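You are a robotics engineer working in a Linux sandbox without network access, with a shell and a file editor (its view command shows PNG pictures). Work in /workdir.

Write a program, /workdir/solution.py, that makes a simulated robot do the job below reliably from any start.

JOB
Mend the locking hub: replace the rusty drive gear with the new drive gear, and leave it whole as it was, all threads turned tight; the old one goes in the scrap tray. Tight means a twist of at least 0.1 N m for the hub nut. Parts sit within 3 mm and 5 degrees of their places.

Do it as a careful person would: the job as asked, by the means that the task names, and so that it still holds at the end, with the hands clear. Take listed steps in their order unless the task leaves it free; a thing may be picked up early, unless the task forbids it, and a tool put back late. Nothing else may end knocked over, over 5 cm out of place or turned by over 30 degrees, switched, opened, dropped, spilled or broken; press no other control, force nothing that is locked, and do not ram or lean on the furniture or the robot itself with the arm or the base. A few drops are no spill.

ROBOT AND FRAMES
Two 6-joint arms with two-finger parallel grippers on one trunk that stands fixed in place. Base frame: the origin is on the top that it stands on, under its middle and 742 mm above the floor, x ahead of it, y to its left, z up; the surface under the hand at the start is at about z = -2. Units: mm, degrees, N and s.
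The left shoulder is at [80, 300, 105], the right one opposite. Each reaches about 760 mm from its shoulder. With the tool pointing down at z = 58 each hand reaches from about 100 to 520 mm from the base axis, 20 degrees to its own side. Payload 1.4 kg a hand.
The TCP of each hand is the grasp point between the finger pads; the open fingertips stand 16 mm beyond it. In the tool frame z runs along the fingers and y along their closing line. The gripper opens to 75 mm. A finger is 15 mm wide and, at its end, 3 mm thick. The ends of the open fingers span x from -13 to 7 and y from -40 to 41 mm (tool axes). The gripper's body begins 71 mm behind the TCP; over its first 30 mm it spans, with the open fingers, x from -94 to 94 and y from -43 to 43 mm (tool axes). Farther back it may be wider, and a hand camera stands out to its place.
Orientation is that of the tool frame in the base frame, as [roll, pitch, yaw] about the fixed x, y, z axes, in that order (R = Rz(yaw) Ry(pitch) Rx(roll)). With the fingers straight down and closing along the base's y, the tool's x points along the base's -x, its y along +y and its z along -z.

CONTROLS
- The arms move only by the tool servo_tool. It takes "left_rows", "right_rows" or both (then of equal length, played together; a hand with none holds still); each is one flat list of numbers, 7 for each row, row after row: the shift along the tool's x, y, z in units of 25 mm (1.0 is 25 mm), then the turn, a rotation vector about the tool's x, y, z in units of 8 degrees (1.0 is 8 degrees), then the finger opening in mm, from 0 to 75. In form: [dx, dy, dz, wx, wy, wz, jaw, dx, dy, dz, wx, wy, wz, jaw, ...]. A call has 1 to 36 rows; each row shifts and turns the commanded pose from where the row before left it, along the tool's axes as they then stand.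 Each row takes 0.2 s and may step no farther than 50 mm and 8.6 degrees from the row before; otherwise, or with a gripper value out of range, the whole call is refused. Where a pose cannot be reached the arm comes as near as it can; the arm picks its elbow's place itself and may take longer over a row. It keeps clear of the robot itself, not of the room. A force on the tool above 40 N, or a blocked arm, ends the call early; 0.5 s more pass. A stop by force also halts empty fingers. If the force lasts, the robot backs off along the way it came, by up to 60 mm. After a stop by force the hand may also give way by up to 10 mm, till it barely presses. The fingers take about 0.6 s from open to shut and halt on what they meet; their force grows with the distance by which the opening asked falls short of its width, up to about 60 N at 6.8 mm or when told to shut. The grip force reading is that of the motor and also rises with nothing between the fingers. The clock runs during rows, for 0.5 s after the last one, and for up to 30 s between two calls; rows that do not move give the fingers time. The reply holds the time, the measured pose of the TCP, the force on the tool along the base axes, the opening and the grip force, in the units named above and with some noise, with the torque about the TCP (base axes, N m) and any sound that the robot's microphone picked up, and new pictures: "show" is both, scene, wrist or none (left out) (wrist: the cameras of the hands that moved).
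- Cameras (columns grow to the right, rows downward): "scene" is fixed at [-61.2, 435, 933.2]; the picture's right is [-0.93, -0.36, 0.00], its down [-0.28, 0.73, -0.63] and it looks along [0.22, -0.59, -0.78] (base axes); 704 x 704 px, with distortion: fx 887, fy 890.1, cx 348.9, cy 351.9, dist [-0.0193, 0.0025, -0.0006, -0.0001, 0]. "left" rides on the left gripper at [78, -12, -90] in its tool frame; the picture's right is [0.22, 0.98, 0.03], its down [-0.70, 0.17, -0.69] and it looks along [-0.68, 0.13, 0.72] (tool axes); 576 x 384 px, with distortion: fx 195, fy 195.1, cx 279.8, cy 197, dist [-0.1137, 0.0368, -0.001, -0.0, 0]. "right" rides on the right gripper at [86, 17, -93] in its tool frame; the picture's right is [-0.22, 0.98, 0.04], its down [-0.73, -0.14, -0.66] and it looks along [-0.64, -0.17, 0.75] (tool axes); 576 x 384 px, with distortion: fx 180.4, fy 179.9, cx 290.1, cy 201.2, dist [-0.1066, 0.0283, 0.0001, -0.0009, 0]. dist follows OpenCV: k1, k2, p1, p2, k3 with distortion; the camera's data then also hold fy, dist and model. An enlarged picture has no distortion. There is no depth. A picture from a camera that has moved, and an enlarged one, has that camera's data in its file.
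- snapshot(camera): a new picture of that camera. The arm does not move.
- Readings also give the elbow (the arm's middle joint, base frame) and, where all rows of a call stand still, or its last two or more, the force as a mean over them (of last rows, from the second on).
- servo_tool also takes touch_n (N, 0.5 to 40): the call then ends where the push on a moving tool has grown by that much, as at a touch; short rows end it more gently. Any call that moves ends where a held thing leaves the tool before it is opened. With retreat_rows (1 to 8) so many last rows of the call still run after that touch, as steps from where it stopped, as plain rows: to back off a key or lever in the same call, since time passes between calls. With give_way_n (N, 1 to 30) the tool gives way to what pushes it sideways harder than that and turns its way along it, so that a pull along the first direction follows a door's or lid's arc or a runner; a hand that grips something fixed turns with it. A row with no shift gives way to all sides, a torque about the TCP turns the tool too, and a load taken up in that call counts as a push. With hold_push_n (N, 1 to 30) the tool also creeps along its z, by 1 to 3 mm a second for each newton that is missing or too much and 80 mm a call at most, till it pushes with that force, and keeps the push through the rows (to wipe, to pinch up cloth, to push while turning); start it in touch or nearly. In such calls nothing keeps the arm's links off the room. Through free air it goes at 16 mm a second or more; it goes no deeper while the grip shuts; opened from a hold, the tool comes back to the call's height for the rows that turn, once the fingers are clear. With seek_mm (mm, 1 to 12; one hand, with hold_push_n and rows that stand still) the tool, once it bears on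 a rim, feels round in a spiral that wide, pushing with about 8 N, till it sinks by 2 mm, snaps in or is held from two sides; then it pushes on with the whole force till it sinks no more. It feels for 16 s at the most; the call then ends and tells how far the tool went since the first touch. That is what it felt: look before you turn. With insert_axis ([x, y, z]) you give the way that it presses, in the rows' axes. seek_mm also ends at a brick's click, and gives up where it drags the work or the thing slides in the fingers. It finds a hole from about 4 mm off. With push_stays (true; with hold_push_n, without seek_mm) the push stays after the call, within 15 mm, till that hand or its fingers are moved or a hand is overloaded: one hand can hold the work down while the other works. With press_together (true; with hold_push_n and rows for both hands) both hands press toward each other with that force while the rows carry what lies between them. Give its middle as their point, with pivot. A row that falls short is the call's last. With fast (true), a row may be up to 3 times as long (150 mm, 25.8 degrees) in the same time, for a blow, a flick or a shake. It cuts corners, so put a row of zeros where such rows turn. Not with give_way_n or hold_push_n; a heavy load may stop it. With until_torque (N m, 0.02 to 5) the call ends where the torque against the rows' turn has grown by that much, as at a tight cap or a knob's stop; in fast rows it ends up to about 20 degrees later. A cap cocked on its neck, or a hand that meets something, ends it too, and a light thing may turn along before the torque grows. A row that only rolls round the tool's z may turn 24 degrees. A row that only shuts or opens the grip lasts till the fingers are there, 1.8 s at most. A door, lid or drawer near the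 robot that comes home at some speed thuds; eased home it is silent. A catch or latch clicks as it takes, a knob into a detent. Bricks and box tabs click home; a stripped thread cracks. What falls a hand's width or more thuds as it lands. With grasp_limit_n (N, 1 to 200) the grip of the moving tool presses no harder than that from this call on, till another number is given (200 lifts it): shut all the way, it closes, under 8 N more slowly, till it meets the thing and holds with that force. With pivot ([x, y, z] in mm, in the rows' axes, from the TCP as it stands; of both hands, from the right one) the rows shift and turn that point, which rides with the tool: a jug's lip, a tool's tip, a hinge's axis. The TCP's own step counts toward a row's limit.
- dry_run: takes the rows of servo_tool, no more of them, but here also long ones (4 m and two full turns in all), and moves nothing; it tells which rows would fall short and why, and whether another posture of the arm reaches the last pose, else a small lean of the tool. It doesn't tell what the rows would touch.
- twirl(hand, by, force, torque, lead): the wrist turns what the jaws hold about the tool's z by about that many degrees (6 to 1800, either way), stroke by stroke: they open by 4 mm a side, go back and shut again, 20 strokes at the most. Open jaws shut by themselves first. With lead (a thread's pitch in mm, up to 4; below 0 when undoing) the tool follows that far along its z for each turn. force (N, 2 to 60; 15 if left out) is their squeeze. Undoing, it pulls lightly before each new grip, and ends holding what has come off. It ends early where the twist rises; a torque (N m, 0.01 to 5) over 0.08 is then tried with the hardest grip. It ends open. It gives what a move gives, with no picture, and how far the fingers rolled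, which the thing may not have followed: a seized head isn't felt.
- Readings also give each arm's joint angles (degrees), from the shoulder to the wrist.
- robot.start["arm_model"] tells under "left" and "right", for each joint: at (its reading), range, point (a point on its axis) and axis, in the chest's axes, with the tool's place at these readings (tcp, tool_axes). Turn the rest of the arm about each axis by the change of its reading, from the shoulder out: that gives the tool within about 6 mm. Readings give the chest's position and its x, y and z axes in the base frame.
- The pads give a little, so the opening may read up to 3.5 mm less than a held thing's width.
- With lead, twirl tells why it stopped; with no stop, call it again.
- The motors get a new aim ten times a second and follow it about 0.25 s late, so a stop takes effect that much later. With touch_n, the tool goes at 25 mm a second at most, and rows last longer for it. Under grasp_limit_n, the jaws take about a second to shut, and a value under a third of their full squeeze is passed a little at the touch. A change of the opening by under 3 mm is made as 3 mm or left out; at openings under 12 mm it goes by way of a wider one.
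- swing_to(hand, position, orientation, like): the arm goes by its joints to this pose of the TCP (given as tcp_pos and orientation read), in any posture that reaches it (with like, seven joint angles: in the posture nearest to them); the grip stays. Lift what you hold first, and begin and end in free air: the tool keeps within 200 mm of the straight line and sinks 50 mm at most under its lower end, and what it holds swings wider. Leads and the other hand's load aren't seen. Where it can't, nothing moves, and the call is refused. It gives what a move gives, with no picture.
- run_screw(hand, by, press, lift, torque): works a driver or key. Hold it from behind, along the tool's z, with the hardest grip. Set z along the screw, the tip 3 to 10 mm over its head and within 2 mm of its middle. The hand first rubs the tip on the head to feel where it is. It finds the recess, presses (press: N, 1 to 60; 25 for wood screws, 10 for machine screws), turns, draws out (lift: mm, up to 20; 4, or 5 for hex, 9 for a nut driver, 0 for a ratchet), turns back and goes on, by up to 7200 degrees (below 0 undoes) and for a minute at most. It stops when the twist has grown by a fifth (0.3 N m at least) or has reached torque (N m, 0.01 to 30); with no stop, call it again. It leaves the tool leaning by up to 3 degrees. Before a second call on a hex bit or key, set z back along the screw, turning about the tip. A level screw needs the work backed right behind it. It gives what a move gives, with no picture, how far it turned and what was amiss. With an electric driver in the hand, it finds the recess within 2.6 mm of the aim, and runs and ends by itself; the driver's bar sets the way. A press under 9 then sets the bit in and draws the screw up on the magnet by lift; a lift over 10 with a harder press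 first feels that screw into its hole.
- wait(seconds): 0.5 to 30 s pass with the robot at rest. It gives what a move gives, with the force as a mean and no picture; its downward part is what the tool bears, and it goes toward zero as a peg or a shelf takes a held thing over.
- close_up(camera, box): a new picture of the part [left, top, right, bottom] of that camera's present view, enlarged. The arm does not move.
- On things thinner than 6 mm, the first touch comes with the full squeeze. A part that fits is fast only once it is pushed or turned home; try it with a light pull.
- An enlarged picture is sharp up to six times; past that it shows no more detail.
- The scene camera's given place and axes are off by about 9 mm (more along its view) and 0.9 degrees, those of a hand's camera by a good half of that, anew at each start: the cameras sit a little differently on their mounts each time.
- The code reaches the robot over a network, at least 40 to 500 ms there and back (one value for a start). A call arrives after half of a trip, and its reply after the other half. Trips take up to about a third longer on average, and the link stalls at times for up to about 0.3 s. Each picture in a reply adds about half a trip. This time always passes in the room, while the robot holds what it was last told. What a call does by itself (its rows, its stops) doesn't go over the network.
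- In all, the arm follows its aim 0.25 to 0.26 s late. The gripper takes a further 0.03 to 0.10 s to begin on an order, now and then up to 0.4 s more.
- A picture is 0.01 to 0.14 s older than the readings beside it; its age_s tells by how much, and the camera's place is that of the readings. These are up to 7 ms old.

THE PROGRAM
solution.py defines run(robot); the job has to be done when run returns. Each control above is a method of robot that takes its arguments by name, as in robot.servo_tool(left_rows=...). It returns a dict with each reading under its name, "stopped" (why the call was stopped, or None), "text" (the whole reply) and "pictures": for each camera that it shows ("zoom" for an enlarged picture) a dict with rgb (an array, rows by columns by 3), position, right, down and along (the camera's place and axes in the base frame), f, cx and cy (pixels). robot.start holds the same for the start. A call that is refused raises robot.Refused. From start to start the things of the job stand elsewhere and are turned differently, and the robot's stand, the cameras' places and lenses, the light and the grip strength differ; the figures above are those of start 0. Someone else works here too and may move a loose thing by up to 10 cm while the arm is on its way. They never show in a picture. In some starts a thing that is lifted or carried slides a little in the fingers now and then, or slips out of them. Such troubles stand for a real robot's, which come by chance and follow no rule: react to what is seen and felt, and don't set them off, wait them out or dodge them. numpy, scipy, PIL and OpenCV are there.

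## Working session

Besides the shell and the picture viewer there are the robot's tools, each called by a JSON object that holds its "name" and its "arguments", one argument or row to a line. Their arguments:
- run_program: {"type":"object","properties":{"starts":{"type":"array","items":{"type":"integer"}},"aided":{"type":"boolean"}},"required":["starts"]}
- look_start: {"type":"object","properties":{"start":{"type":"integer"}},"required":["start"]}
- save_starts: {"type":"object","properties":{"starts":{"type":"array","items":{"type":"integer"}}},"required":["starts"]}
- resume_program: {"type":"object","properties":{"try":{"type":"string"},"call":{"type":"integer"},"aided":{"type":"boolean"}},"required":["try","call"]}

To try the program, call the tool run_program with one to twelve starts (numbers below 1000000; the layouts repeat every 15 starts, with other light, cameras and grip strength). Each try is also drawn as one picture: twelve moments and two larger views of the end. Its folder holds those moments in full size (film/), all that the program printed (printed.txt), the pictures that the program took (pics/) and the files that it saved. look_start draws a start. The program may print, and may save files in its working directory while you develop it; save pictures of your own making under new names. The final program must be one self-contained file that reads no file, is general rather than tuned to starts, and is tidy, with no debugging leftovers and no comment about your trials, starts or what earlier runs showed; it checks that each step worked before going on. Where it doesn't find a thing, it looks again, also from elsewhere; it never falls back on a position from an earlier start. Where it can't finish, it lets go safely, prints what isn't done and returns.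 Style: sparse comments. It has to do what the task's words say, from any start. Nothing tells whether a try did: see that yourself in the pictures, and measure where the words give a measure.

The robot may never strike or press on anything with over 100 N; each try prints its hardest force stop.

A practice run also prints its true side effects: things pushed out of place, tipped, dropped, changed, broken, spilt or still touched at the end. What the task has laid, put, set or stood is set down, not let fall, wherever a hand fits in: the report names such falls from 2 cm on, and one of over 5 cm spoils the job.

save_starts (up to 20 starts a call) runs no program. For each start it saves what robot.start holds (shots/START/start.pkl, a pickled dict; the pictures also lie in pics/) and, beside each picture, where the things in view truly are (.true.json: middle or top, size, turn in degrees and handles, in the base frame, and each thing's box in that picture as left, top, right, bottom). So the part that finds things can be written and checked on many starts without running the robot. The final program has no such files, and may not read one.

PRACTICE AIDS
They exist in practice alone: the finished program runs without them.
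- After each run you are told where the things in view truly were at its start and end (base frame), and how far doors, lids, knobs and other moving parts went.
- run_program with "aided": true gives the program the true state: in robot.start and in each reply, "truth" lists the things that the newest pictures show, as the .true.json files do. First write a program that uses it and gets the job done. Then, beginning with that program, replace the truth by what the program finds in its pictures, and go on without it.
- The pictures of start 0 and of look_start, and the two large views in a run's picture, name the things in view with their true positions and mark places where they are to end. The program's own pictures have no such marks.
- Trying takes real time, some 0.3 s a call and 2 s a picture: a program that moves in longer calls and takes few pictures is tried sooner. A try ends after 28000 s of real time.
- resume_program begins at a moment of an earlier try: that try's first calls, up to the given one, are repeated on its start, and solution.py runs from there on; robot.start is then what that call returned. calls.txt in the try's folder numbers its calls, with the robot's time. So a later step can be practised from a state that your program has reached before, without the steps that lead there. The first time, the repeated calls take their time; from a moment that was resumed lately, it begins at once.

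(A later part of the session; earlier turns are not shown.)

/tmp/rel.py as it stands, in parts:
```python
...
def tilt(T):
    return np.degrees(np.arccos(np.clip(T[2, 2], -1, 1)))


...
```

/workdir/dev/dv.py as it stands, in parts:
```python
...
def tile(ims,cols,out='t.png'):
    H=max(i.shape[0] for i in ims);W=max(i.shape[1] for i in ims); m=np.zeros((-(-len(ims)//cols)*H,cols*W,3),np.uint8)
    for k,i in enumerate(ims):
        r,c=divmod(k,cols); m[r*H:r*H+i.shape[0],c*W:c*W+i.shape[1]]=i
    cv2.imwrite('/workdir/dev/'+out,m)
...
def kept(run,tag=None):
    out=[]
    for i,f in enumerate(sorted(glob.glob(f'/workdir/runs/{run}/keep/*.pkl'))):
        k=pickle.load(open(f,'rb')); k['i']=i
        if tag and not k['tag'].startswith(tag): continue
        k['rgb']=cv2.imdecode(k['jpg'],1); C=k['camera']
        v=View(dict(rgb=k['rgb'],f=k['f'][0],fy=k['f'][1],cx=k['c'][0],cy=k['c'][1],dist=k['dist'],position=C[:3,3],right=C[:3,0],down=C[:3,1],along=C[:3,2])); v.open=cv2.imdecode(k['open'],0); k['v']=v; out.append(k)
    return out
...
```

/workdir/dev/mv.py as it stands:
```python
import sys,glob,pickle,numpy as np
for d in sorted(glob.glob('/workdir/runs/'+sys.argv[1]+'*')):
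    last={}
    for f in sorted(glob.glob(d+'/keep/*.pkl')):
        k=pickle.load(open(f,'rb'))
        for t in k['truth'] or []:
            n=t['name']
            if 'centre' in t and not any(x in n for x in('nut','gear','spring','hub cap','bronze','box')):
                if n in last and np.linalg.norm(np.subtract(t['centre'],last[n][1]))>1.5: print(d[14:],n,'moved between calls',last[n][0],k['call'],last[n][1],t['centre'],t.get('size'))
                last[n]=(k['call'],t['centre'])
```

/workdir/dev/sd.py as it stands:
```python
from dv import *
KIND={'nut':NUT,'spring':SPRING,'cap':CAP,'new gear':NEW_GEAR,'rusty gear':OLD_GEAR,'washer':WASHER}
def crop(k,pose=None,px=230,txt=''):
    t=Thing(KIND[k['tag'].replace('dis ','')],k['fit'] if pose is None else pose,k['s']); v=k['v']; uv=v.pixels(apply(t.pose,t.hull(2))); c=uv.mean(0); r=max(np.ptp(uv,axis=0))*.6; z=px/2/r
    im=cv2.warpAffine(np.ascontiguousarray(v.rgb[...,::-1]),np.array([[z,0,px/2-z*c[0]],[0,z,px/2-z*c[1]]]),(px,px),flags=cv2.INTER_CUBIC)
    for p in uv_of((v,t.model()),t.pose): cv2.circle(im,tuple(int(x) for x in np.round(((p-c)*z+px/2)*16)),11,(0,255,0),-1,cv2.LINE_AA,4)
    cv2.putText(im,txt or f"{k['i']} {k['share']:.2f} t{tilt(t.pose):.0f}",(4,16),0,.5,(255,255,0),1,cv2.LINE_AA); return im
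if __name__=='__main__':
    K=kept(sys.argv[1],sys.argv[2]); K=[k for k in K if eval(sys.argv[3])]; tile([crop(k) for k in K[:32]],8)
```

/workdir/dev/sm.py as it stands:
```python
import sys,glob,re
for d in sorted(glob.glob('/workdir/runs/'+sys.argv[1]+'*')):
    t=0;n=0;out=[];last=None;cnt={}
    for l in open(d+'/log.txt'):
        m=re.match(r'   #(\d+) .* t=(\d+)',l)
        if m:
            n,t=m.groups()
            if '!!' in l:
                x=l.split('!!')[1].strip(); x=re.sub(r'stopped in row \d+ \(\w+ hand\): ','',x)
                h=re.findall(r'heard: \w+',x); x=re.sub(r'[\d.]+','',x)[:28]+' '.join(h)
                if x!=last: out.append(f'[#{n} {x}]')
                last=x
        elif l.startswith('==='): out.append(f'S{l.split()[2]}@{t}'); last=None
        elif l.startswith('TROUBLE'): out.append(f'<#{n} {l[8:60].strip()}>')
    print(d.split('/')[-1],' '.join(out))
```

{"name": "run_program", "arguments": {
  "starts": [0,1,4,5,6,8,9,11,12,13],
  "aided": true
}}

```text
start 0: the program ran to its end; ended at 1943 s after 1129 calls; force stops 0; side effects: none; picture: runs/032_start0/film.png
truly, at the start (base frame, mm): new drive gear middle [131.0, -8.0, 8.0], turned -134.0 degrees; hub cap middle [184.0, -167.0, 83.0], turned -95.0 degrees; hub nut middle [211.0, -169.0, 106.0], turned -41.0 degrees; hub nut middle [161.0, -134.0, 105.0], turned -137.0 degrees; hub nut middle [156.0, -195.0, 105.0], turned -49.0 degrees; scrap top [239.0, -418.0, 2.0], turned -100.0 degrees; brake cleaner can middle [576.0, 336.0, 91.0], turned -70.0 degrees; leaflet middle [492.0, -107.0, 128.0], turned -90.0 degrees; scrap tray middle [239.0, -418.0, 13.0], turned -100.0 degrees; washer rest middle [306.0, -22.0, 10.0], turned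 -119.0 degrees; oxygen sensor box middle [787.0, 283.0, 27.0], turned 107.0 degrees
truly, at the end (base frame, mm): new drive gear middle [176.0, -166.0, 64.0], turned 115.0 degrees; hub cap middle [184.0, -166.0, 83.0], turned -95.0 degrees; hub nut middle [211.0, -169.0, 104.0], turned 0.0 degrees; hub nut middle [161.0, -134.0, 104.0], turned 21.0 degrees; hub nut middle [156.0, -195.0, 104.0], turned -131.0 degrees; rusty drive gear middle [254.0, -435.0, 12.0], turned -94.0 degrees; scrap top [239.0, -418.0, 2.0], turned -100.0 degrees; scrap tray middle [239.0, -418.0, 13.0], turned -100.0 degrees; brake cleaner can cap middle [576.0, 336.0, 179.0], turned -70.0 degrees; brake cleaner can middle [576.0, 336.0, 91.0], turned -70.0 degrees; leaflet middle [492.0, -107.0, 128.0], turned -90.0 degrees; washer rest middle [306.0, -22.0, 10.0], turned -119.0 degrees

start 1: the program ran to its end; ended at 2582 s after 1708 calls; force stops 0; side effects: none; picture: runs/032_start1/film.png
truly, at the start (base frame, mm): new drive gear middle [203.0, -135.0, 6.0], turned 111.0 degrees; hub cap middle [134.0, 50.0, 86.0], turned 82.0 degrees; hub nut middle [105.0, 54.0, 109.0], turned 142.0 degrees; hub nut middle [156.0, 14.0, 107.0], turned 82.0 degrees; hub nut middle [165.0, 78.0, 108.0], turned -47.0 degrees; scrap top [250.0, 434.0, -1.0], turned 105.0 degrees; scrap tray middle [250.0, 434.0, 9.0], turned 105.0 degrees; washer rest middle [9.0, -175.0, 8.0], turned 32.0 degrees
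truly, at the end (base frame, mm): hub cap middle [133.0, 50.0, 86.0], turned 82.0 degrees; hub nut middle [105.0, 54.0, 107.0], turned 4.0 degrees; hub nut middle [156.0, 14.0, 107.0], turned 163.0 degrees; hub nut middle [165.0, 78.0, 107.0], turned 134.0 degrees; rusty drive gear middle [262.0, 426.0, 10.0], turned -148.0 degrees; scrap top [250.0, 434.0, -1.0], turned 105.0 degrees; scrap tray middle [250.0, 434.0, 9.0], turned 105.0 degrees; washer rest middle [9.0, -175.0, 8.0], turned 32.0 degrees

start 4: the program ran to its end; ended at 2036 s after 1232 calls; force stops 0; side effects: none; picture: runs/032_start4/film.png
truly, at the start (base frame, mm): new drive gear middle [145.0, 40.0, 7.0], turned -103.0 degrees; hub cap middle [153.0, -127.0, 92.0], turned -95.0 degrees; hub nut middle [184.0, -130.0, 118.0], turned -153.0 degrees; hub nut middle [128.0, -90.0, 116.0], turned 78.0 degrees; hub nut middle [121.0, -159.0, 115.0], turned -95.0 degrees; leaflet middle [435.0, -210.0, 136.0], turned -93.0 degrees; brake cleaner can middle [557.0, 425.0, 96.0], turned -106.0 degrees; brake cleaner can cap middle [557.0, 425.0, 189.0], turned -106.0 degrees; scrap tray middle [117.0, -516.0, 10.0], turned -86.0 degrees; washer rest middle [273.0, 19.0, 10.0], turned -118.0 degrees; wheel studs box middle [429.0, -666.0, 21.0], turned -86.0 degrees; oxygen sensor box middle [791.0, 308.0, 25.0], turned 13.0 degrees
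truly, at the end (base frame, mm): new drive gear middle [144.0, -126.0, 71.0], turned -65.0 degrees; hub cap middle [153.0, -127.0, 92.0], turned -95.0 degrees; hub nut middle [184.0, -130.0, 115.0], turned 10.0 degrees; hub nut middle [128.0, -90.0, 115.0], turned -32.0 degrees; hub nut middle [121.0, -159.0, 115.0], turned -57.0 degrees; rusty drive gear middle [138.0, -515.0, 11.0], turned 108.0 degrees; scrap top [117.0, -516.0, 0.0], turned -86.0 degrees; scrap tray middle [117.0, -516.0, 10.0], turned -86.0 degrees; leaflet middle [435.0, -210.0, 136.0], turned -93.0 degrees; brake cleaner can cap middle [557.0, 425.0, 189.0], turned -106.0 degrees; brake cleaner can middle [557.0, 425.0, 96.0], turned -106.0 degrees; wheel studs box middle [429.0, -666.0, 21.0], turned -86.0 degrees; washer rest middle [273.0, 19.0, 10.0], turned -118.0 degrees

start 5: the program ran to its end; ended at 413 s after 182 calls; force stops 0; side effects: none; picture: runs/032_start5/film.png
truly, at the start (base frame, mm): new drive gear middle [146.0, 47.0, 0.0], turned -63.0 degrees; hub cap middle [183.0, -156.0, 76.0], turned -88.0 degrees; hub nut middle [211.0, -155.0, 98.0], turned -167.0 degrees; hub nut middle [156.0, -126.0, 99.0], turned 77.0 degrees; hub nut middle [158.0, -188.0, 97.0], turned -88.0 degrees; scrap top [288.0, -534.0, -6.0], turned -51.0 degrees; brake cleaner can middle [563.0, 375.0, 96.0], turned -51.0 degrees; brake cleaner can cap middle [563.0, 375.0, 195.0], turned -51.0 degrees; leaflet middle [478.0, -140.0, 130.0], turned -91.0 degrees; scrap tray middle [288.0, -534.0, 5.0], turned -51.0 degrees; washer rest middle [280.0, 38.0, 2.0], turned -117.0 degrees; oxygen sensor box middle [742.0, 426.0, 19.0], turned 100.0 degrees
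truly, at the end (base frame, mm): new drive gear middle [146.0, 47.0, 0.0], turned -63.0 degrees; hub cap middle [183.0, -156.0, 76.0], turned -88.0 degrees; hub nut middle [211.0, -155.0, 98.0], turned -167.0 degrees; hub nut middle [156.0, -126.0, 99.0], turned 77.0 degrees; hub nut middle [158.0, -188.0, 97.0], turned -88.0 degrees; scrap top [288.0, -534.0, -6.0], turned -51.0 degrees; scrap tray middle [288.0, -534.0, 5.0], turned -51.0 degrees; brake cleaner can cap middle [563.0, 375.0, 195.0], turned -51.0 degrees; brake cleaner can middle [563.0, 375.0, 96.0], turned -51.0 degrees; leaflet middle [478.0, -140.0, 130.0], turned -91.0 degrees; washer rest middle [280.0, 38.0, 2.0], turned -117.0 degrees
bringing the new gear within reach f.pick(carrier, thing)
    ~~~~~~~~~^^^^^^^^^^^^^^^^
  File "solution.py", line 1366, in pick
    raise Stuck(f"the fingers missed the {thing.name}")
<run_path>.Stuck: the fingers missed the new gear

start 6: the program ran to its end; ended at 2910 s after 1944 calls; force stops 0; side effects: none; picture: runs/032_start6/film.png
truly, at the start (base frame, mm): new drive gear middle [263.0, -11.0, 9.0], turned 129.0 degrees; hub cap middle [96.0, 95.0, 87.0], turned 82.0 degrees; hub nut middle [68.0, 100.0, 110.0], turned -45.0 degrees; hub nut middle [118.0, 60.0, 108.0], turned 82.0 degrees; hub nut middle [127.0, 123.0, 108.0], turned 82.0 degrees; scrap top [227.0, 474.0, 3.0], turned 138.0 degrees; scrap tray middle [227.0, 474.0, 13.0], turned 138.0 degrees
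truly, at the end (base frame, mm): hub cap middle [96.0, 95.0, 87.0], turned 81.0 degrees; hub nut middle [68.0, 100.0, 108.0], turned -23.0 degrees; hub nut middle [118.0, 60.0, 108.0], turned 15.0 degrees; hub nut middle [127.0, 123.0, 108.0], turned -38.0 degrees; rusty drive gear middle [230.0, 490.0, 13.0], turned -131.0 degrees; scrap top [227.0, 474.0, 3.0], turned 138.0 degrees; scrap tray middle [227.0, 474.0, 13.0], turned 138.0 degrees; washer rest middle [-55.0, -113.0, 11.0], turned 67.0 degrees

start 8: the program ran to its end; ended at 1910 s after 1171 calls; force stops 0; side effects: none; picture: runs/032_start8/film.png
truly, at the start (base frame, mm): new drive gear middle [-17.0, 118.0, 1.0], turned -81.0 degrees; hub cap middle [192.0, -42.0, 74.0], turned -78.0 degrees; hub nut middle [218.0, -36.0, 96.0], turned -144.0 degrees; hub nut middle [161.0, -18.0, 96.0], turned -6.0 degrees; hub nut middle [173.0, -76.0, 97.0], turned -97.0 degrees; scrap top [194.0, -428.0, -5.0], turned -91.0 degrees; washer rest middle [275.0, 204.0, 3.0], turned 148.0 degrees; brake cleaner can middle [476.0, 548.0, 93.0], turned -84.0 degrees; scrap tray middle [194.0, -428.0, 5.0], turned -91.0 degrees; brake cleaner can cap middle [476.0, 548.0, 189.0], turned -84.0 degrees; leaflet middle [490.0, 26.0, 124.0], turned -92.0 degrees; wheel studs box middle [676.0, -455.0, 18.0], turned -55.0 degrees; oxygen sensor box middle [678.0, 566.0, 19.0], turned 87.0 degrees
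truly, at the end (base frame, mm): new drive gear middle [184.0, -43.0, 56.0], turned -48.0 degrees; hub cap middle [192.0, -41.0, 74.0], turned -78.0 degrees; hub nut middle [161.0, -18.0, 95.0], turned 18.0 degrees; hub nut middle [173.0, -76.0, 95.0], turned -51.0 degrees; rusty drive gear middle [228.0, -433.0, 5.0], turned -101.0 degrees; scrap top [194.0, -428.0, -5.0], turned -91.0 degrees; scrap tray middle [194.0, -428.0, 5.0], turned -91.0 degrees; washer rest middle [275.0, 204.0, 3.0], turned 148.0 degrees; brake cleaner can cap middle [476.0, 548.0, 189.0], turned -84.0 degrees; brake cleaner can middle [476.0, 548.0, 93.0], turned -84.0 degrees; leaflet middle [490.0, 26.0, 124.0], turned -92.0 degrees

start 9: the program ran to its end; ended at 1989 s after 1144 calls; force stops 0; side effects: none; picture: runs/032_start9/film.png
truly, at the start (base frame, mm): new drive gear middle [133.0, -9.0, 2.0], turned -100.0 degrees; hub cap middle [190.0, -121.0, 76.0], turned -87.0 degrees; hub nut middle [216.0, -120.0, 98.0], turned -147.0 degrees; hub nut middle [163.0, -93.0, 96.0], turned -87.0 degrees; hub nut middle [166.0, -153.0, 97.0], turned -124.0 degrees; scrap top [274.0, -542.0, -3.0], turned -124.0 degrees; leaflet middle [480.0, -166.0, 123.0], turned -78.0 degrees; brake cleaner can middle [564.0, 396.0, 98.0], turned -29.0 degrees; brake cleaner can cap middle [564.0, 396.0, 198.0], turned -29.0 degrees; washer rest middle [279.0, 115.0, 4.0], turned -109.0 degrees; scrap tray middle [274.0, -542.0, 7.0], turned -124.0 degrees; wheel studs box middle [613.0, -656.0, 16.0], turned -100.0 degrees
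truly, at the end (base frame, mm): new drive gear middle [182.0, -122.0, 58.0], turned -177.0 degrees; hub cap middle [190.0, -121.0, 76.0], turned -87.0 degrees; hub nut middle [216.0, -120.0, 96.0], turned -59.0 degrees; hub nut middle [163.0, -93.0, 96.0], turned 28.0 degrees; hub nut middle [166.0, -153.0, 96.0], turned -161.0 degrees; rusty drive gear middle [258.0, -528.0, 7.0], turned -111.0 degrees; scrap top [274.0, -542.0, -3.0], turned -124.0 degrees; scrap tray middle [274.0, -542.0, 7.0], turned -124.0 degrees; brake cleaner can middle [564.0, 396.0, 98.0], turned -29.0 degrees; leaflet middle [480.0, -166.0, 123.0], turned -78.0 degrees; washer rest middle [279.0, 115.0, 4.0], turned -109.0 degrees

start 11: the program ran to its end; ended at 1678 s after 1038 calls; force stops 0; side effects: none; picture: runs/032_start11/film.png
truly, at the start (base frame, mm): new drive gear middle [234.0, 269.0, 4.0], turned -85.0 degrees; hub cap middle [199.0, 136.0, 77.0], turned -99.0 degrees; hub nut middle [226.0, 132.0, 98.0], turned -142.0 degrees; hub nut middle [179.0, 170.0, 97.0], turned -99.0 degrees; hub nut middle [170.0, 111.0, 99.0], turned 58.0 degrees; scrap top [135.0, -133.0, -2.0], turned -110.0 degrees; washer rest middle [322.0, 268.0, 6.0], turned -73.0 degrees; wheel studs box middle [484.0, -395.0, 18.0], turned -66.0 degrees; leaflet middle [469.0, 136.0, 128.0], turned -101.0 degrees; headlamp bulb box middle [667.0, -396.0, 51.0], turned 118.0 degrees; scrap tray middle [135.0, -133.0, 9.0], turned -110.0 degrees; brake cleaner can middle [692.0, 583.0, 100.0], turned -131.0 degrees; brake cleaner can cap middle [692.0, 583.0, 200.0], turned -131.0 degrees
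truly, at the end (base frame, mm): hub cap middle [199.0, 137.0, 77.0], turned -99.0 degrees; hub nut middle [226.0, 132.0, 97.0], turned -24.0 degrees; hub nut middle [179.0, 170.0, 97.0], turned -158.0 degrees; hub nut middle [170.0, 111.0, 97.0], turned -160.0 degrees; rusty drive gear middle [104.0, -115.0, 8.0], turned -144.0 degrees; scrap top [135.0, -133.0, -2.0], turned -110.0 degrees; washer rest middle [322.0, 268.0, 6.0], turned -73.0 degrees; wheel studs box middle [484.0, -395.0, 18.0], turned -66.0 degrees; scrap tray middle [135.0, -133.0, 9.0], turned -110.0 degrees; leaflet middle [469.0, 136.0, 128.0], turned -101.0 degrees

start 12: the program ran to its end; ended at 182 s after 80 calls; force stops 0; side effects: none; picture: runs/032_start12/film.png
truly, at the start (base frame, mm): new drive gear middle [144.0, -31.0, 7.0], turned -80.0 degrees; hub cap middle [176.0, -166.0, 81.0], turned -92.0 degrees; hub nut middle [204.0, -166.0, 103.0], turned 63.0 degrees; hub nut middle [152.0, -134.0, 103.0], turned 150.0 degrees; hub nut middle [150.0, -195.0, 102.0], turned -92.0 degrees; scrap top [82.0, -515.0, 1.0], turned -102.0 degrees; brake cleaner can middle [533.0, 327.0, 102.0], turned -132.0 degrees; leaflet middle [457.0, -288.0, 135.0], turned -83.0 degrees; brake cleaner can cap middle [533.0, 327.0, 202.0], turned -132.0 degrees; washer rest middle [295.0, 60.0, 9.0], turned 99.0 degrees; scrap tray middle [82.0, -515.0, 11.0], turned -102.0 degrees; oxygen sensor box middle [774.0, 320.0, 29.0], turned 84.0 degrees
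truly, at the end (base frame, mm): new drive gear middle [144.0, -31.0, 7.0], turned -80.0 degrees; hub cap middle [176.0, -166.0, 81.0], turned -92.0 degrees; hub nut middle [204.0, -166.0, 103.0], turned 63.0 degrees; hub nut middle [152.0, -134.0, 103.0], turned 150.0 degrees; hub nut middle [150.0, -195.0, 102.0], turned -92.0 degrees; scrap top [82.0, -515.0, 1.0], turned -102.0 degrees; leaflet middle [457.0, -288.0, 135.0], turned -83.0 degrees; scrap tray middle [82.0, -515.0, 11.0], turned -102.0 degrees; brake cleaner can cap middle [533.0, 327.0, 202.0], turned -132.0 degrees; brake cleaner can middle [533.0, 327.0, 102.0], turned -132.0 degrees; washer rest middle [295.0, 60.0, 9.0], turned 99.0 degrees
bringing the new gear within reach  self.move(goal, pace=10)
    ~~~~~~~~~^^^^^^^^^^^^^^^
  File "solution.py", line 784, in move
    raise Stuck("a place is out of the arm's reach")
<run_path>.Stuck: a place is out of the arm's reach

start 13: the program ran to its end; ended at 151 s after 66 calls; force stops 0; side effects: none; picture: runs/032_start13/film.png
truly, at the start (base frame, mm): new drive gear middle [137.0, 112.0, 10.0], turned -106.0 degrees; hub cap middle [191.0, -122.0, 84.0], turned -86.0 degrees; hub nut middle [218.0, -120.0, 106.0], turned -108.0 degrees; hub nut middle [164.0, -93.0, 106.0], turned -47.0 degrees; hub nut middle [168.0, -154.0, 104.0], turned -86.0 degrees; scrap top [239.0, -365.0, 4.0], turned -73.0 degrees; leaflet middle [491.0, -197.0, 125.0], turned -77.0 degrees; scrap tray middle [239.0, -365.0, 14.0], turned -73.0 degrees; brake cleaner can middle [495.0, 495.0, 104.0], turned -132.0 degrees; brake cleaner can cap middle [495.0, 495.0, 203.0], turned -132.0 degrees; washer rest middle [290.0, 43.0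, 12.0], turned 90.0 degrees; wheel studs box middle [585.0, -587.0, 25.0], turned -53.0 degrees; oxygen sensor box middle [739.0, 476.0, 30.0], turned 32.0 degrees
truly, at the end (base frame, mm): new drive gear middle [137.0, 112.0, 10.0], turned -106.0 degrees; hub cap middle [191.0, -122.0, 84.0], turned -86.0 degrees; hub nut middle [218.0, -120.0, 106.0], turned -108.0 degrees; hub nut middle [164.0, -93.0, 106.0], turned -47.0 degrees; hub nut middle [168.0, -154.0, 104.0], turned -86.0 degrees; scrap top [239.0, -365.0, 4.0], turned -73.0 degrees; scrap tray middle [239.0, -365.0, 14.0], turned -73.0 degrees; brake cleaner can middle [495.0, 495.0, 104.0], turned -132.0 degrees; leaflet middle [491.0, -197.0, 125.0], turned -77.0 degrees; washer rest middle [290.0, 43.0, 12.0], turned 90.0 degrees; wheel studs box middle [585.0, -587.0, 25.0], turned -53.0 degrees
bringing the new gear within reach (carrier, thing)
    ~~~~~~~~~^^^^^^^^^^^^^^^^
  File "solution.py", line 1341, in pick
    raise Stuck(f"the hand can't get at the {thing.name}")
<run_path>.Stuck: the hand can't get at the new gear
```

```bash
cd /workdir/dev; python3 sm.py 032; python3 mv.py 032
```

```text
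032_start0 S0@0 S1@147 S2@147 S3@318 S4@515 S5@730 S6@773 S7@806 S8@855 S9@914 S10@961 S11@1027 <#651 Stuck("the nut doesn't go home") [('fasten', 1681),> [#781 the torque grew by the amoun] S12@1376 [#933 the torque grew by the amoun] S13@1638 [#1105 the torque grew by the amoun] S14@1934 S15@1943
032_start1 S0@0 S1@137 S2@179 S3@652 S4@890 S5@1095 S6@1129 S7@1165 S8@1204 S9@1265 S10@1307 S11@1373 [#1322 the torque grew by the amoun] S12@1968 [#1514 the torque grew by the amoun] S13@2283 [#1685 the torque grew by the amoun] S14@2578 S15@2582
032_start11 S0@0 S1@131 <#75 Stuck('the fingers missed the new gear') [('bring',> S2@193 [#176 the held thing left the toolheard: thud] <#176 Stuck('the nut slipped out of the fingers') [('remov> S3@365 S4@537 S5@680 S6@714 S7@752 S8@795 S9@862 S10@905 S11@964 [#611 the held thing left the tool] <#611 Stuck('the nut slipped out of the fingers') [('faste> [#724 the torque grew by the amoun] S12@1202 [#874 the torque grew by the amoun] S13@1438 [#1013 the torque grew by the amoun] S14@1673 S15@1678
032_start12 S0@0 S1@148 <#66 Stuck("a place is out of the arm's reach") [('bring'> <#68 Stuck("a place is out of the arm's reach") [('bring'> <#70 Stuck("a place is out of the arm's reach") [('bring'> <#72 Stuck("a place is out of the arm's reach") [('bring'> <#74 Stuck("a place is out of the arm's reach") [('bring'> <#76 Stuck("a place is out of the arm's reach") [('bring'> <#78 Stuck("a place is out of the arm's reach") [('bring'> SGIVEUP@174
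032_start13 S0@0 S1@140 <#63 Stuck("the hand can't get at the new gear") [('bring> <#63 Stuck("the hand can't get at the new gear") [('bring> <#63 Stuck("the hand can't get at the new gear") [('bring> <#63 Stuck("the hand can't get at the new gear") [('bring> <#63 Stuck("the hand can't get at the new gear") [('bring> <#63 Stuck("the hand can't get at the new gear") [('bring> <#63 Stuck("the hand can't get at the new gear") [('bring> SGIVEUP@140
032_start4 S0@0 S1@147 S2@147 S3@316 S4@511 S5@754 S6@793 S7@842 S8@885 S9@941 S10@996 S11@1070 [#750 the torque grew by the amoun] S12@1336 [#856 the torque grew by the amoun] S13@1741 [#1214 the torque grew by the amoun] S14@2030 S15@2036
032_start5 S0@0 S1@170 <#115 Stuck('the fingers missed the new gear') [('bring',> <#128 Stuck('the fingers missed the new gear') [('bring',> <#139 Stuck('the fingers missed the new gear') [('bring',> <#149 Stuck('the fingers missed the new gear') [('bring',> <#158 Stuck('the fingers missed the new gear') [('bring',> <#167 Stuck('the fingers missed the new gear') [('bring',> <#179 Stuck('the fingers missed the new gear') [('bring',> SGIVEUP@404
032_start6 S0@0 S1@144 S2@144 S3@502 S4@1008 S5@1250 S6@1294 S7@1349 S8@1391 S9@1463 S10@1509 S11@1586 [#1421 the torque grew by the amoun] S12@2151 [#1775 the torque grew by the amoun] S13@2640 [#1920 the torque grew by the amoun] S14@2906 S15@2910
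032_start8 S0@0 S1@141 S2@194 S3@403 S4@580 S5@746 S6@783 S7@815 S8@854 S9@930 S10@970 S11@1031 [#775 the torque grew by the amoun] S12@1303 [#910 the torque grew by the amoun] S13@1637 [#1150 the torque grew by the amoun] S14@1905 S15@1910
032_start9 S0@0 S1@140 S2@140 S3@331 S4@574 S5@768 S6@816 <#429 Stuck("the spring isn't where it seems to be") [('re> S7@881 S8@930 S9@990 S10@1038 S11@1106 [#787 the torque grew by the amoun] S12@1409 [#958 the torque grew by the amoun] S13@1698 [#1121 the torque grew by the amoun] S14@1979 S15@1989
```

```bash
cd /workdir/runs && for s in 5 12 13; do echo == $s; grep -v '^   #' 032_start$s/log.txt | grep -v '^behold\|^fingers\|^refit\|^  ' | head -24 | cut -c1-220; done; echo == 11;  grep -v '^   #' 032_start11/log.txt | grep -v '^behold\|^fingers\|^refit\|^  ' | head -18 | cut -c1-220
```

```text
== 5
=== step 0 begins after call 0 cpu 0 rss 128
tray [ 311.05 -522.13   -7.01] 41.42 [186.67 127.21]
discern new gear right 0.23 [ 192.31 -157.43  134.4 ] [ 194.91 -161.28  135.91] 66.13 ('T', [146.0, 47.0, 0.0], -63.0, 0)
discern new gear right 0.31 [ 156.52 -134.67  124.4 ] [ 159.57 -145.04  126.53] 68.06 ('T', [146.0, 47.0, 0.0], -63.0, 0)
discern new gear right 0.3 [ 161.18 -197.11  116.5 ] [ 165.46 -185.    117.35] 88.74 ('T', [146.0, 47.0, 0.0], -63.0, 0)
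discern new gear right 0.32 [ 183.72 -182.33  118.4 ] [ 178.99 -185.05  119.2 ] 83.38 ('T', [146.0, 47.0, 0.0], -63.0, 0)
discern new gear right 0.79 [ 267.3  -209.93   15.08] [ 272.66 -202.33   16.6 ] 85.12 ('T', [146.0, 47.0, 0.0], -63.0, 0)
=== step 1 begins after call 71 cpu 32 rss 263
inspect new gear right 0.09 [ 8.94 -1.16  2.72 -3.57 -2.83 14.49]
discern new gear right 0.38 [ 160.27 -188.95  117.08] [ 170.08 -178.85  115.9 ] 88.67 ('T', [146.0, 47.0, 0.0], -63.0, 0)
discern new gear right 0.26 [ 209.1 -158.1  120.4] [ 198.78 -168.75  120.62] 92.66 ('T', [146.0, 47.0, 0.0], -63.0, 0)
discern new gear right 0.38 [ 157.98 -135.19  126.4 ] [ 161.06 -147.61  127.93] 66.72 ('T', [146.0, 47.0, 0.0], -63.0, 0)
discern new gear right 0.76 [ 276.27 -214.6    28.4 ] [ 275.86 -205.31   26.18] 80.92 ('T', [146.0, 47.0, 0.0], -63.0, 0)
inspect new gear right 0.1 [  1.53 -13.41  11.53   1.5    2.87  -7.2 ]
discern new gear right 0.4 [ 160.41 -189.22  117.08] [ 169.45 -179.88  116.25] 91.36 ('T', [146.0, 47.0, 0.0], -63.0, 0)
discern new gear right 0.39 [ 158.12 -135.16  126.4 ] [ 161.33 -148.86  128.04] 66.87 ('T', [146.0, 47.0, 0.0], -63.0, 0)
discern new gear right 0.31 [ 208.26 -159.03  122.4 ] [ 197.54 -171.75  120.48] 89.59 ('T', [146.0, 47.0, 0.0], -63.0, 0)
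discern new gear right 0.76 [ 276.54 -214.73   28.4 ] [ 277.01 -207.52   30.07] 80.32 ('T', [146.0, 47.0, 0.0], -63.0, 0)
inspect new gear right 0.1 [  1.9  -14.75  13.52   1.44   3.37  11.75]
discern new gear right 0.39 [ 158.68 -135.34  124.4 ] [ 162.51 -148.    125.79] 67.64 ('T', [146.0, 47.0, 0.0], -63.0, 0)
discern new gear right 0.28 [ 466.2  -299.58   16.4 ] [ 474.09 -290.35   15.16] 93.1 ('T', [146.0, 47.0, 0.0], -63.0, 0)
discern new gear right 0.32 [ 209.54 -159.66  120.4 ] [ 200.42 -168.45  119.58] 91.68 ('T', [146.0, 47.0, 0.0], -63.0, 0)
discern new gear right 0.69 [ 266.17 -228.45   28.4 ] [ 264.35 -228.53   28.05] 92.27 ('T', [146.0, 47.0, 0.0], -63.0, 0)
inspect new gear right 0.77 [ 2.16  8.79 13.81  0.73  7.77 -9.39]
== 12
=== step 0 begins after call 0 cpu 0 rss 129
tray [  86.12 -511.53   -0.16] 75.96 [137.76 176.57]
discern new gear right 0.79 [ 150.93 -142.82  132.94] [ 154.91 -146.55  134.01] 64.03 ('T', [144.0, -31.0, 7.0], -80.0, 0)
=== step 1 begins after call 65 cpu 21 rss 262
inspect new gear right 0.61 [ 0.65  0.16  4.14  5.35  3.19 -3.52]
TROUBLE Stuck("a place is out of the arm's reach") [('bring', 1493), ('pick', 1358), ('settle', 795), ('move', 784)]
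inspect new gear right 0.59 [-0.13  0.34  1.2  -0.19 -0.07 -1.95]
TROUBLE Stuck("a place is out of the arm's reach") [('bring', 1493), ('pick', 1358), ('settle', 795), ('move', 784)]
inspect new gear right 0.59 [ 0.18  0.21  0.92 -0.27 -0.26 -1.  ]
TROUBLE Stuck("a place is out of the arm's reach") [('bring', 1493), ('pick', 1358), ('settle', 795), ('move', 784)]
inspect new gear right 0.62 [-1.68 -2.82  0.36  0.05 -0.18  2.13]
TROUBLE Stuck("a place is out of the arm's reach") [('bring', 1493), ('pick', 1358), ('settle', 795), ('move', 784)]
inspect new gear right 0.66 [ 0.32 -0.6   0.68 -0.14 -0.12  3.79]
TROUBLE Stuck("a place is out of the arm's reach") [('bring', 1493), ('pick', 1358), ('settle', 795), ('move', 784)]
inspect new gear right 0.68 [12.34  6.74 -0.06  0.04 -0.02 15.09]
TROUBLE Stuck("a place is out of the arm's reach") [('bring', 1493), ('pick', 1358), ('settle', 795), ('move', 784)]
inspect new gear right 0.5 [-0.13 -1.02 -0.98  0.13  0.3   0.71]
TROUBLE Stuck("a place is out of the arm's reach") [('bring', 1493), ('pick', 1358), ('settle', 795), ('move', 784)]
Traceback (most recent call last):
<run_path>.Stuck: a place is out of the arm's reach

=== step GIVEUP
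== 13
=== step 0 begins after call 0 cpu 0 rss 129
tray [ 233.52 -359.27    3.91] 17.35 [185.17 140.79]
discern new gear left 0.69 [ 166.58 -301.25   40.89] [ 162.11 -306.81   41.55] 26.4 ('T', [137.0, 112.0, 10.0], -106.0, 0)
=== step 1 begins after call 65 cpu 22 rss 266
TROUBLE Stuck("the hand can't get at the new gear") [('bring', 1493), ('pick', 1341)]
TROUBLE Stuck("the hand can't get at the new gear") [('bring', 1493), ('pick', 1341)]
TROUBLE Stuck("the hand can't get at the new gear") [('bring', 1493), ('pick', 1341)]
TROUBLE Stuck("the hand can't get at the new gear") [('bring', 1493), ('pick', 1341)]
TROUBLE Stuck("the hand can't get at the new gear") [('bring', 1493), ('pick', 1341)]
TROUBLE Stuck("the hand can't get at the new gear") [('bring', 1493), ('pick', 1341)]
TROUBLE Stuck("the hand can't get at the new gear") [('bring', 1493), ('pick', 1341)]
Traceback (most recent call last):
<run_path>.Stuck: the hand can't get at the new gear

=== step GIVEUP
== 11
=== step 0 begins after call 0 cpu 0 rss 129
tray [ 134.65 -135.38   -1.53] 70.35 [136.96 183.24]
discern new gear left 0.76 [157.09 120.79 121.1 ] [165.69 118.47 114.  ] 63.78 ('T', [234.0, 269.0, 4.0], -85.0, 0)
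=== step 1 begins after call 65 cpu 22 rss 278
inspect new gear left 0.79 [-0.33 -0.51 -4.47 -0.61  0.43  0.58]
inspect new gear left 0.78 [-1.81  2.41 -0.28 -0.19  0.03  2.32]
picked new gear 0.0 42.22
TROUBLE Stuck('the fingers missed the new gear') [('bring', 1493), ('pick', 1366)]
inspect new gear left 0.17 [-12.17  -0.35  14.24   0.04   0.96 -22.92]
discern new gear left 0.79 [230.9  266.95   8.22] [235.17 270.89   4.03] 0.39 ('T', [234.0, 269.0, 4.0], -85.0, 0)
inspect new gear left 0.59 [ 2.41  3.91 -0.03  0.54 -0.4   0.06]
inspect new gear left 0.52 [ 0.29  0.25 -0.3   0.16 -0.05  0.07]
picked new gear 42.0 42.73
inspect new gear left 0.54 [-1.18  0.06  1.51 -0.15 -0.41 -0.35]
park new gear [296. 372.] 0
inspect new gear left 0.57 [-0.06 -0.02  0.2  -0.06 -0.11 -0.05]
lowered -2.86
inspect new gear left 0.61 [-0.52  1.25 -0.28  0.77  0.01  0.22]
```

```bash
cd /workdir/dev && cat > sd2.py <<'E'
from sd import *
ims=[]
for spec in sys.argv[1:]:
    run,tag,ex=spec.split(':')
    K=[k for k in kept(run) if tag in k['tag'] and 'fit' in k and k['tag']!='hub']; K=eval('K'+ex)
    ims+=[crop(k,txt=f"{run[9:]} {k['i']} {k['share']:.2f} t{tilt(k['fit']):.0f}") for k in K]
tile(ims[:32],8)
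E
python3 sd2.py '032_start5:new gear:[0:8]' 2>&1 | tail -1; sed -i "s/spec.split(':')/spec.split(':',2)/" sd2.py; python3 sd2.py '032_start5:new gear:[0:12]' '032_start12:new gear:[0:3]' '032_start13:new gear:[0:3]' '032_start11:new gear:[0:6]'
```

```text
ValueError: too many values to unpack (expected 3)
```

View /workdir/dev/t.png

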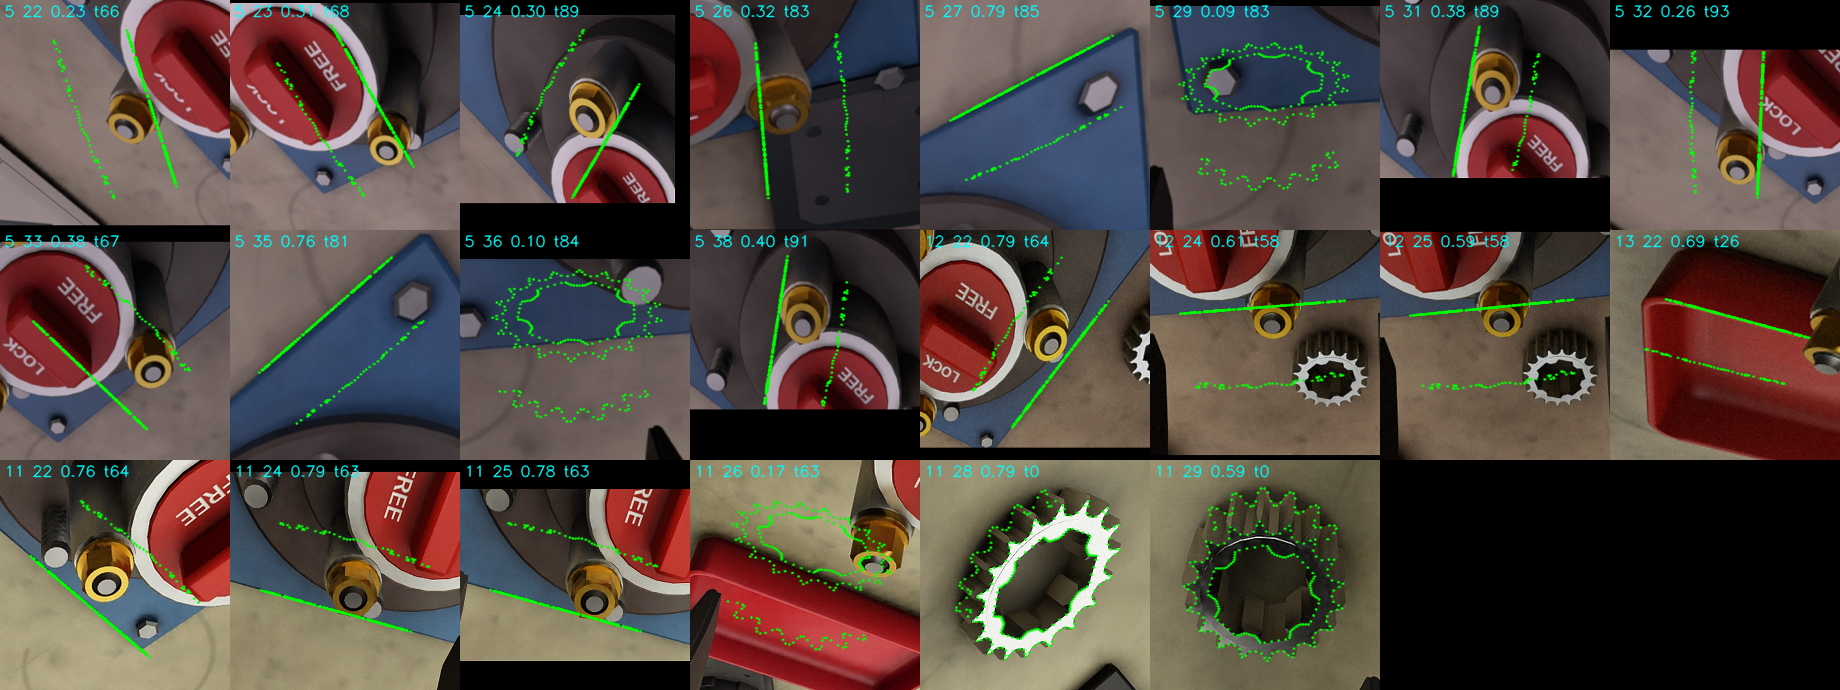

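```bash
cd /workdir/runs && awk '/=== step 6/,/=== step 7/' 032_start9/log.txt | grep -v '^   #' | cut -c1-170; echo; awk '/=== step 11/,/=== step 12/' 032_start0/log.txt | grep -v '^   #' | head -32 | cut -c1-170; echo;  grep -v '^   #' 032_start11/log.txt | grep -A12 'slipped' | cut -c1-170
```

```text
=== step 6 begins after call 412 cpu 39 rss 277
behold right 0.83 0.83 [-3.85 -0.95  0.73 -0.03  0.3   0.15]
inspect spring right 0.65 [ 0.01  0.08  0.29  0.13 -0.09 22.85]
behold right 0.71 0.66 [ 2.8   1.64  0.81  0.13 -0.23 -0.3 ]
inspect spring right 0.61 [ -0.01  -0.05  -0.12  -0.11   0.34 -22.83]
behold right 0.84 0.84 [-2.61 -1.21  0.5   0.04  0.26 -0.14]
inspect spring right 0.66 [-0.03  0.06  0.19  0.14 -0.24 22.92]
behold right 0.72 0.66 [ 2.    1.76  0.28 -0.   -0.28  0.13]
inspect spring right 0.61 [-0.18  0.02  0.27  0.08  0.38 22.39]
behold right 0.73 0.7 [ 0.17 -0.35 -0.04  0.03  0.09 -0.28]
inspect spring right 0.54 [  0.07  -0.1   -0.43  -0.15  -0.09 -45.09]
TROUBLE Stuck("the spring isn't where it seems to be") [('remove', 1510), ('pick', 1351)]
behold right 0.84 0.84 [-2.19 -0.29  0.71  0.07  0.21  0.14]
inspect spring right 0.67 [ 0.07  0.08  0.17  0.2  -0.26 22.71]
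behold right 0.72 0.65 [ 1.9   1.34  0.34 -0.04 -0.28  0.1 ]
inspect spring right 0.62 [-0.22  0.07  0.35  0.1   0.28 22.91]
behold right 0.74 0.7 [ 0.08  0.38 -0.45  0.12  0.08 -0.21]
inspect spring right 0.56 [  0.08  -0.17  -0.53  -0.21   0.03 -45.4 ]
behold right 0.83 0.84 [-2.2  -0.81  0.96  0.03  0.24  0.11]
inspect spring right 0.65 [ 0.01  0.08  0.03  0.29 -0.26 -0.36]
inspect spring right 0.59 [-0.56  0.63  0.29  0.22  0.25  0.4 ]
picked spring 35.5 36.64
inspect spring right 0.68 [-0.12  0.01 -0.2  -0.27 -0.04  0.51]
park spring [ 356. -420.] 0
inspect spring right 0.76 [-0.01 -0.02 -0.02 -0.11 -0.02 -1.55]
lowered 1.16
inspect spring right 0.77 [ 0.13  0.02  0.04 -0.86 -0.07  0.62]
=== step 7 begins after call 469 cpu 43 rss 277

=== step 11 begins after call 606 cpu 50 rss 253
inspect nut right 0.82 [-0.05 -2.05 -0.51  0.03  0.22 -0.03]
inspect nut right 0.57 [ 0.61  0.9  -0.73  0.1   0.64 -0.03]
picked nut 11.5 12.02
inspect nut right 0.48 [ 0.03 -0.08  0.77  0.03 -0.14 -0.2 ]
behold right 0.88 0.88 [-2.01 -0.81  0.25  0.    0.35  0.34]
inspect nut right 0.49 [ 0.01  0.08 -0.13  0.02  0.1   0.41]
over seat [-1.01 -2.72  9.89 -0.02  0.12  0.27] ('T', [212.0, -172.0, 122.0], -48.0, 0)
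behold right 0.88 0.89 [ 0.05  0.19  0.07  0.05 -0.01 -0.09]
inspect nut right 0.5 [-0.2  -0.21  0.35 -0.6   0.01 -1.07]
over seat [-0.37 -0.51  9.68 -0.63 -0.04 -0.81] ('T', [211.0, -170.0, 122.0], -48.0, 0)
behold right 0.88 0.88 [ 0.54 -0.48 -0.07 -0.03  0.03 -0.27]
inspect nut right 0.46 [ 0.35  0.15 -0.51  0.52 -0.1   0.64]
over seat [-0.09  0.03  6.46  0.55 -0.12  1.  ] ('T', [211.0, -169.0, 119.0], -47.0, 1)
lowered 4.06
lowered 3.84
lowered 3.93
lowered 3.65
lowered 3.53
TROUBLE Stuck("the nut doesn't go home") [('fasten', 1681), ('install', 1572)]
behold right 0.88 0.89 [-0.3   0.23 -0.02 -0.08 -0.06  0.23]
inspect nut right 0.48 [-0.14  0.21  0.54  0.86 -1.35  0.62]
over seat [-2.   -2.04 11.45  0.72 -1.35  0.29] ('T', [211.0, -172.0, 124.0], -49.0, 2)
behold right 0.89 0.89 [-0.68  0.09  0.27  0.03  0.09  0.03]
inspect nut right 0.49 [-0.01 -0.13  0.14 -0.41 -0.21 -0.43]
over seat [ 0.26 -0.31 10.18 -0.59 -0.25 -0.36] ('T', [211.0, -169.0, 122.0], -49.0, 1)
behold right 0.89 0.89 [ 0.45 -0.53 -0.15  0.03  0.02 -0.26]
inspect nut right 0.5 [ 0.14 -0.06 -0.16 -0.21 -0.11 -0.22]
over seat [-0.09  0.38  6.25 -0.18  0.1   0.06] ('T', [210.0, -169.0, 119.0], -49.0, 0)
lowered -1.08
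behold right 0.85 0.85 [-0.11 -0.81  0.17 -0.14 -0.03  0.14]
inspect nut right 0.61 [ 0.03  0.07 -0.23  0.01  0.13 -0.84]

TROUBLE Stuck('the nut slipped out of the fingers') [('remove', 1513), ('park', 1472), ('travel', 996), ('go', 990), ('follow', 754), ('play', 768)]
discern nut left 0.66 [371.46 408.65   7.73] [376.25 414.24   3.67] 0.24 ('T', [380.0, 412.0, -1.0], -99.0, 0)
inspect nut left 0.82 [-2.56 -0.1  -0.86  0.4   0.58  0.04]
inspect nut left 0.58 [ 0.01  0.45 -0.31 -0.08  0.39  0.48]
picked nut 11.2 11.71
inspect nut left 0.54 [ 0.06 -0.08  1.19 -0.3  -0.23  0.05]
park nut [260. 444.] 0
inspect nut left 0.55 [-0.06 -0.09  0.19  0.01  0.01  0.16]
lowered -1.53
inspect nut left 0.73 [-0.61  0.1   0.    0.64  0.34 -0.09]
=== step 3 begins after call 203 cpu 38 rss 278
behold left 0.83 0.77 [-0.6   0.12 -0.18 -0.04  0.12  0.03]
inspect nut left 0.63 [ 0.13  0.23 -0.29 -0.05  0.08 -0.21]
--
TROUBLE Stuck('the nut slipped out of the fingers') [('fasten', 1681), ('install', 1564), ('travel', 996), ('go', 990), ('follow', 754), ('play', 768)]
discern nut left 0.7 [274.58 426.52   3.58] [273.7  429.53   3.87] 0.62 ('T', [278.0, 426.0, -1.0], -60.0, 0)
inspect nut left 0.84 [ 1.51  0.38 -0.8  -0.11 -0.33 -0.04]
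inspect nut left 0.64 [-0.31  0.39  0.59 -0.36  0.03 -0.04]
picked nut 11.2 11.71
inspect nut left 0.54 [-0.65 -1.11  0.52  0.31 -0.25  0.28]
behold left 0.92 0.93 [-1.48  0.95  0.16  0.08 -0.03 -0.16]
inspect nut left 0.53 [-0.03  0.02  0.06 -0.02  0.12 -0.02]
over seat [-0.06 -1.18 10.21  0.08  0.17  0.41] ('T', [227.0, 132.0, 114.0], -134.0, 0)
behold left 0.93 0.93 [-0.2  -0.18  0.37  0.02  0.04 -0.07]
inspect nut left 0.54 [ 0.01  0.    0.04 -0.19 -0.08 -0.09]
over seat [ 0.15  0.12 10.5   0.11 -0.04  0.19] ('T', [225.0, 133.0, 114.0], -134.0, 0)
behold left 0.92 0.93 [ 0.2  -0.04 -0.    0.01  0.03 -0.05]
```

```bash
cd /workdir/runs && awk '/=== step 11/,/TROUBLE/' 032_start0/log.txt | tail -32 | cut -c1-170
```

```text
inspect nut right 0.5 [-0.2  -0.21  0.35 -0.6   0.01 -1.07]
over seat [-0.37 -0.51  9.68 -0.63 -0.04 -0.81] ('T', [211.0, -170.0, 122.0], -48.0, 0)
   #628 se r 2  t=1052 p=212.8,-171.7,132.8 o=178.2,-1.1,-134.5 F=0.7,0.4,0.7 T=-0.01,0.03,-0.01 j=11.5 g=35.6
   #629 se r 2  t=1053 p=213.1,-170.9,132.4 o=178.2,-0.9,-134.8 F=-0.4,0.0,0.8 T=0.0,0.0,0.05 j=11.5 g=35.1
   #630 se r 2  t=1054 p=213.2,-171.0,132.4 o=177.9,-0.9,-135.1 F=0.0,0.5,-0.1 T=-0.05,0.01,0.01 j=11.5 g=35.6
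behold right 0.88 0.88 [ 0.54 -0.48 -0.07 -0.03  0.03 -0.27]
inspect nut right 0.46 [ 0.35  0.15 -0.51  0.52 -0.1   0.64]
over seat [-0.09  0.03  6.46  0.55 -0.12  1.  ] ('T', [211.0, -169.0, 119.0], -47.0, 1)
   #634 se r 2  t=1056 p=213.9,-172.1,132.0 o=178.7,-1.2,-135.9 F=-0.4,0.3,-0.2 T=-0.03,-0.01,-0.01 j=11.5 g=35.9
   #635 se r 2  t=1058 p=213.8,-171.0,131.8 o=178.6,-1.0,-136.2 F=-1.2,-0.3,0.4 T=0.0,0.01,-0.01 j=11.5 g=35.1
   #636 se r 2  t=1059 p=213.7,-171.1,131.9 o=178.6,-1.0,-136.2 F=0.9,-0.8,0.3 T=-0.03,-0.02,0.02 j=11.5 g=35.7
   #637 se r 3  t=1060 p=212.3,-172.3,130.2 o=178.6,-1.3,-136.3 F=1.3,0.7,5.8 T=0.05,-0.03,-0.02 j=11.5 g=35.3
   #638 se r 3  t=1061 p=212.0,-172.2,130.0 o=178.6,-0.7,-136.2 F=0.9,0.4,7.9 T=0.05,-0.07,0.02 j=11.5 g=35.6
lowered 4.06
   #639 se r 35  t=1069 p=212.8,-176.0,130.0 o=178.9,-1.2,-135.9 F=0.2,0.0,3.7 T=0.04,-0.02,0.04 j=11.5 g=36.0
   #640 se r 2  t=1070 p=212.8,-176.0,130.0 o=178.9,-1.2,-135.9 F=-0.9,0.7,3.2 T=0.04,0.0,0.04 j=11.5 g=35.3
   #641 se r 3  t=1071 p=212.8,-175.8,129.8 o=178.9,-1.1,-135.9 F=1.4,0.8,9.8 T=0.07,-0.01,0.05 j=11.5 g=35.6
lowered 3.84
   #642 se r 35  t=1079 p=212.0,-176.3,130.0 o=178.6,-1.1,-136.0 F=-1.0,-0.5,3.3 T=0.04,-0.03,0.02 j=11.5 g=35.6
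   #643 se r 2  t=1080 p=211.9,-176.3,130.1 o=178.6,-1.1,-136.0 F=-1.3,-0.4,4.1 T=0.01,-0.04,0.03 j=11.5 g=35.5
   #644 se r 3  t=1081 p=211.9,-176.1,129.9 o=178.6,-1.1,-136.0 F=-0.2,0.0,8.9 T=0.08,-0.01,0.0 j=11.5 g=35.5
lowered 3.93
   #645 se r 35  t=1089 p=211.5,-176.4,129.8 o=178.8,-0.7,-135.6 F=0.2,0.2,8.6 T=0.02,0.03,0.04 j=11.5 g=36.2
   #646 se r 4  t=1091 p=211.3,-176.4,129.9 o=178.8,-1.0,-135.8 F=-2.3,-1.0,2.2 T=0.03,-0.03,0.03 j=11.5 g=36.2
   #647 se r 3  t=1092 p=211.3,-176.5,129.6 o=178.9,-0.8,-135.8 F=0.5,1.0,8.4 T=0.03,-0.03,0.03 j=11.5 g=36.1
lowered 3.65
   #648 se r 36  t=1100 p=210.5,-177.0,129.1 o=178.9,0.3,-135.7 F=-1.1,-0.7,16.5 T=0.13,-0.04,0.05 j=11.5 g=36.1
   #649 se r 8  t=1102 p=210.5,-177.1,129.7 o=178.8,-1.0,-135.9 F=-1.8,-1.8,1.8 T=0.0,-0.05,0.02 j=11.5 g=35.9
   #650 se r 3  t=1103 p=210.6,-177.1,129.5 o=178.8,-1.0,-135.9 F=0.2,0.5,8.7 T=0.05,-0.01,0.0 j=11.5 g=35.8
lowered 3.53
   #651 se r 3  t=1105 p=210.7,-177.8,129.9 o=178.7,-1.0,-136.1 F=0.6,0.2,1.0 T=0.05,0.03,-0.03 j=11.5 g=36.3
TROUBLE Stuck("the nut doesn't go home") [('fasten', 1681), ('install', 1572)]
```

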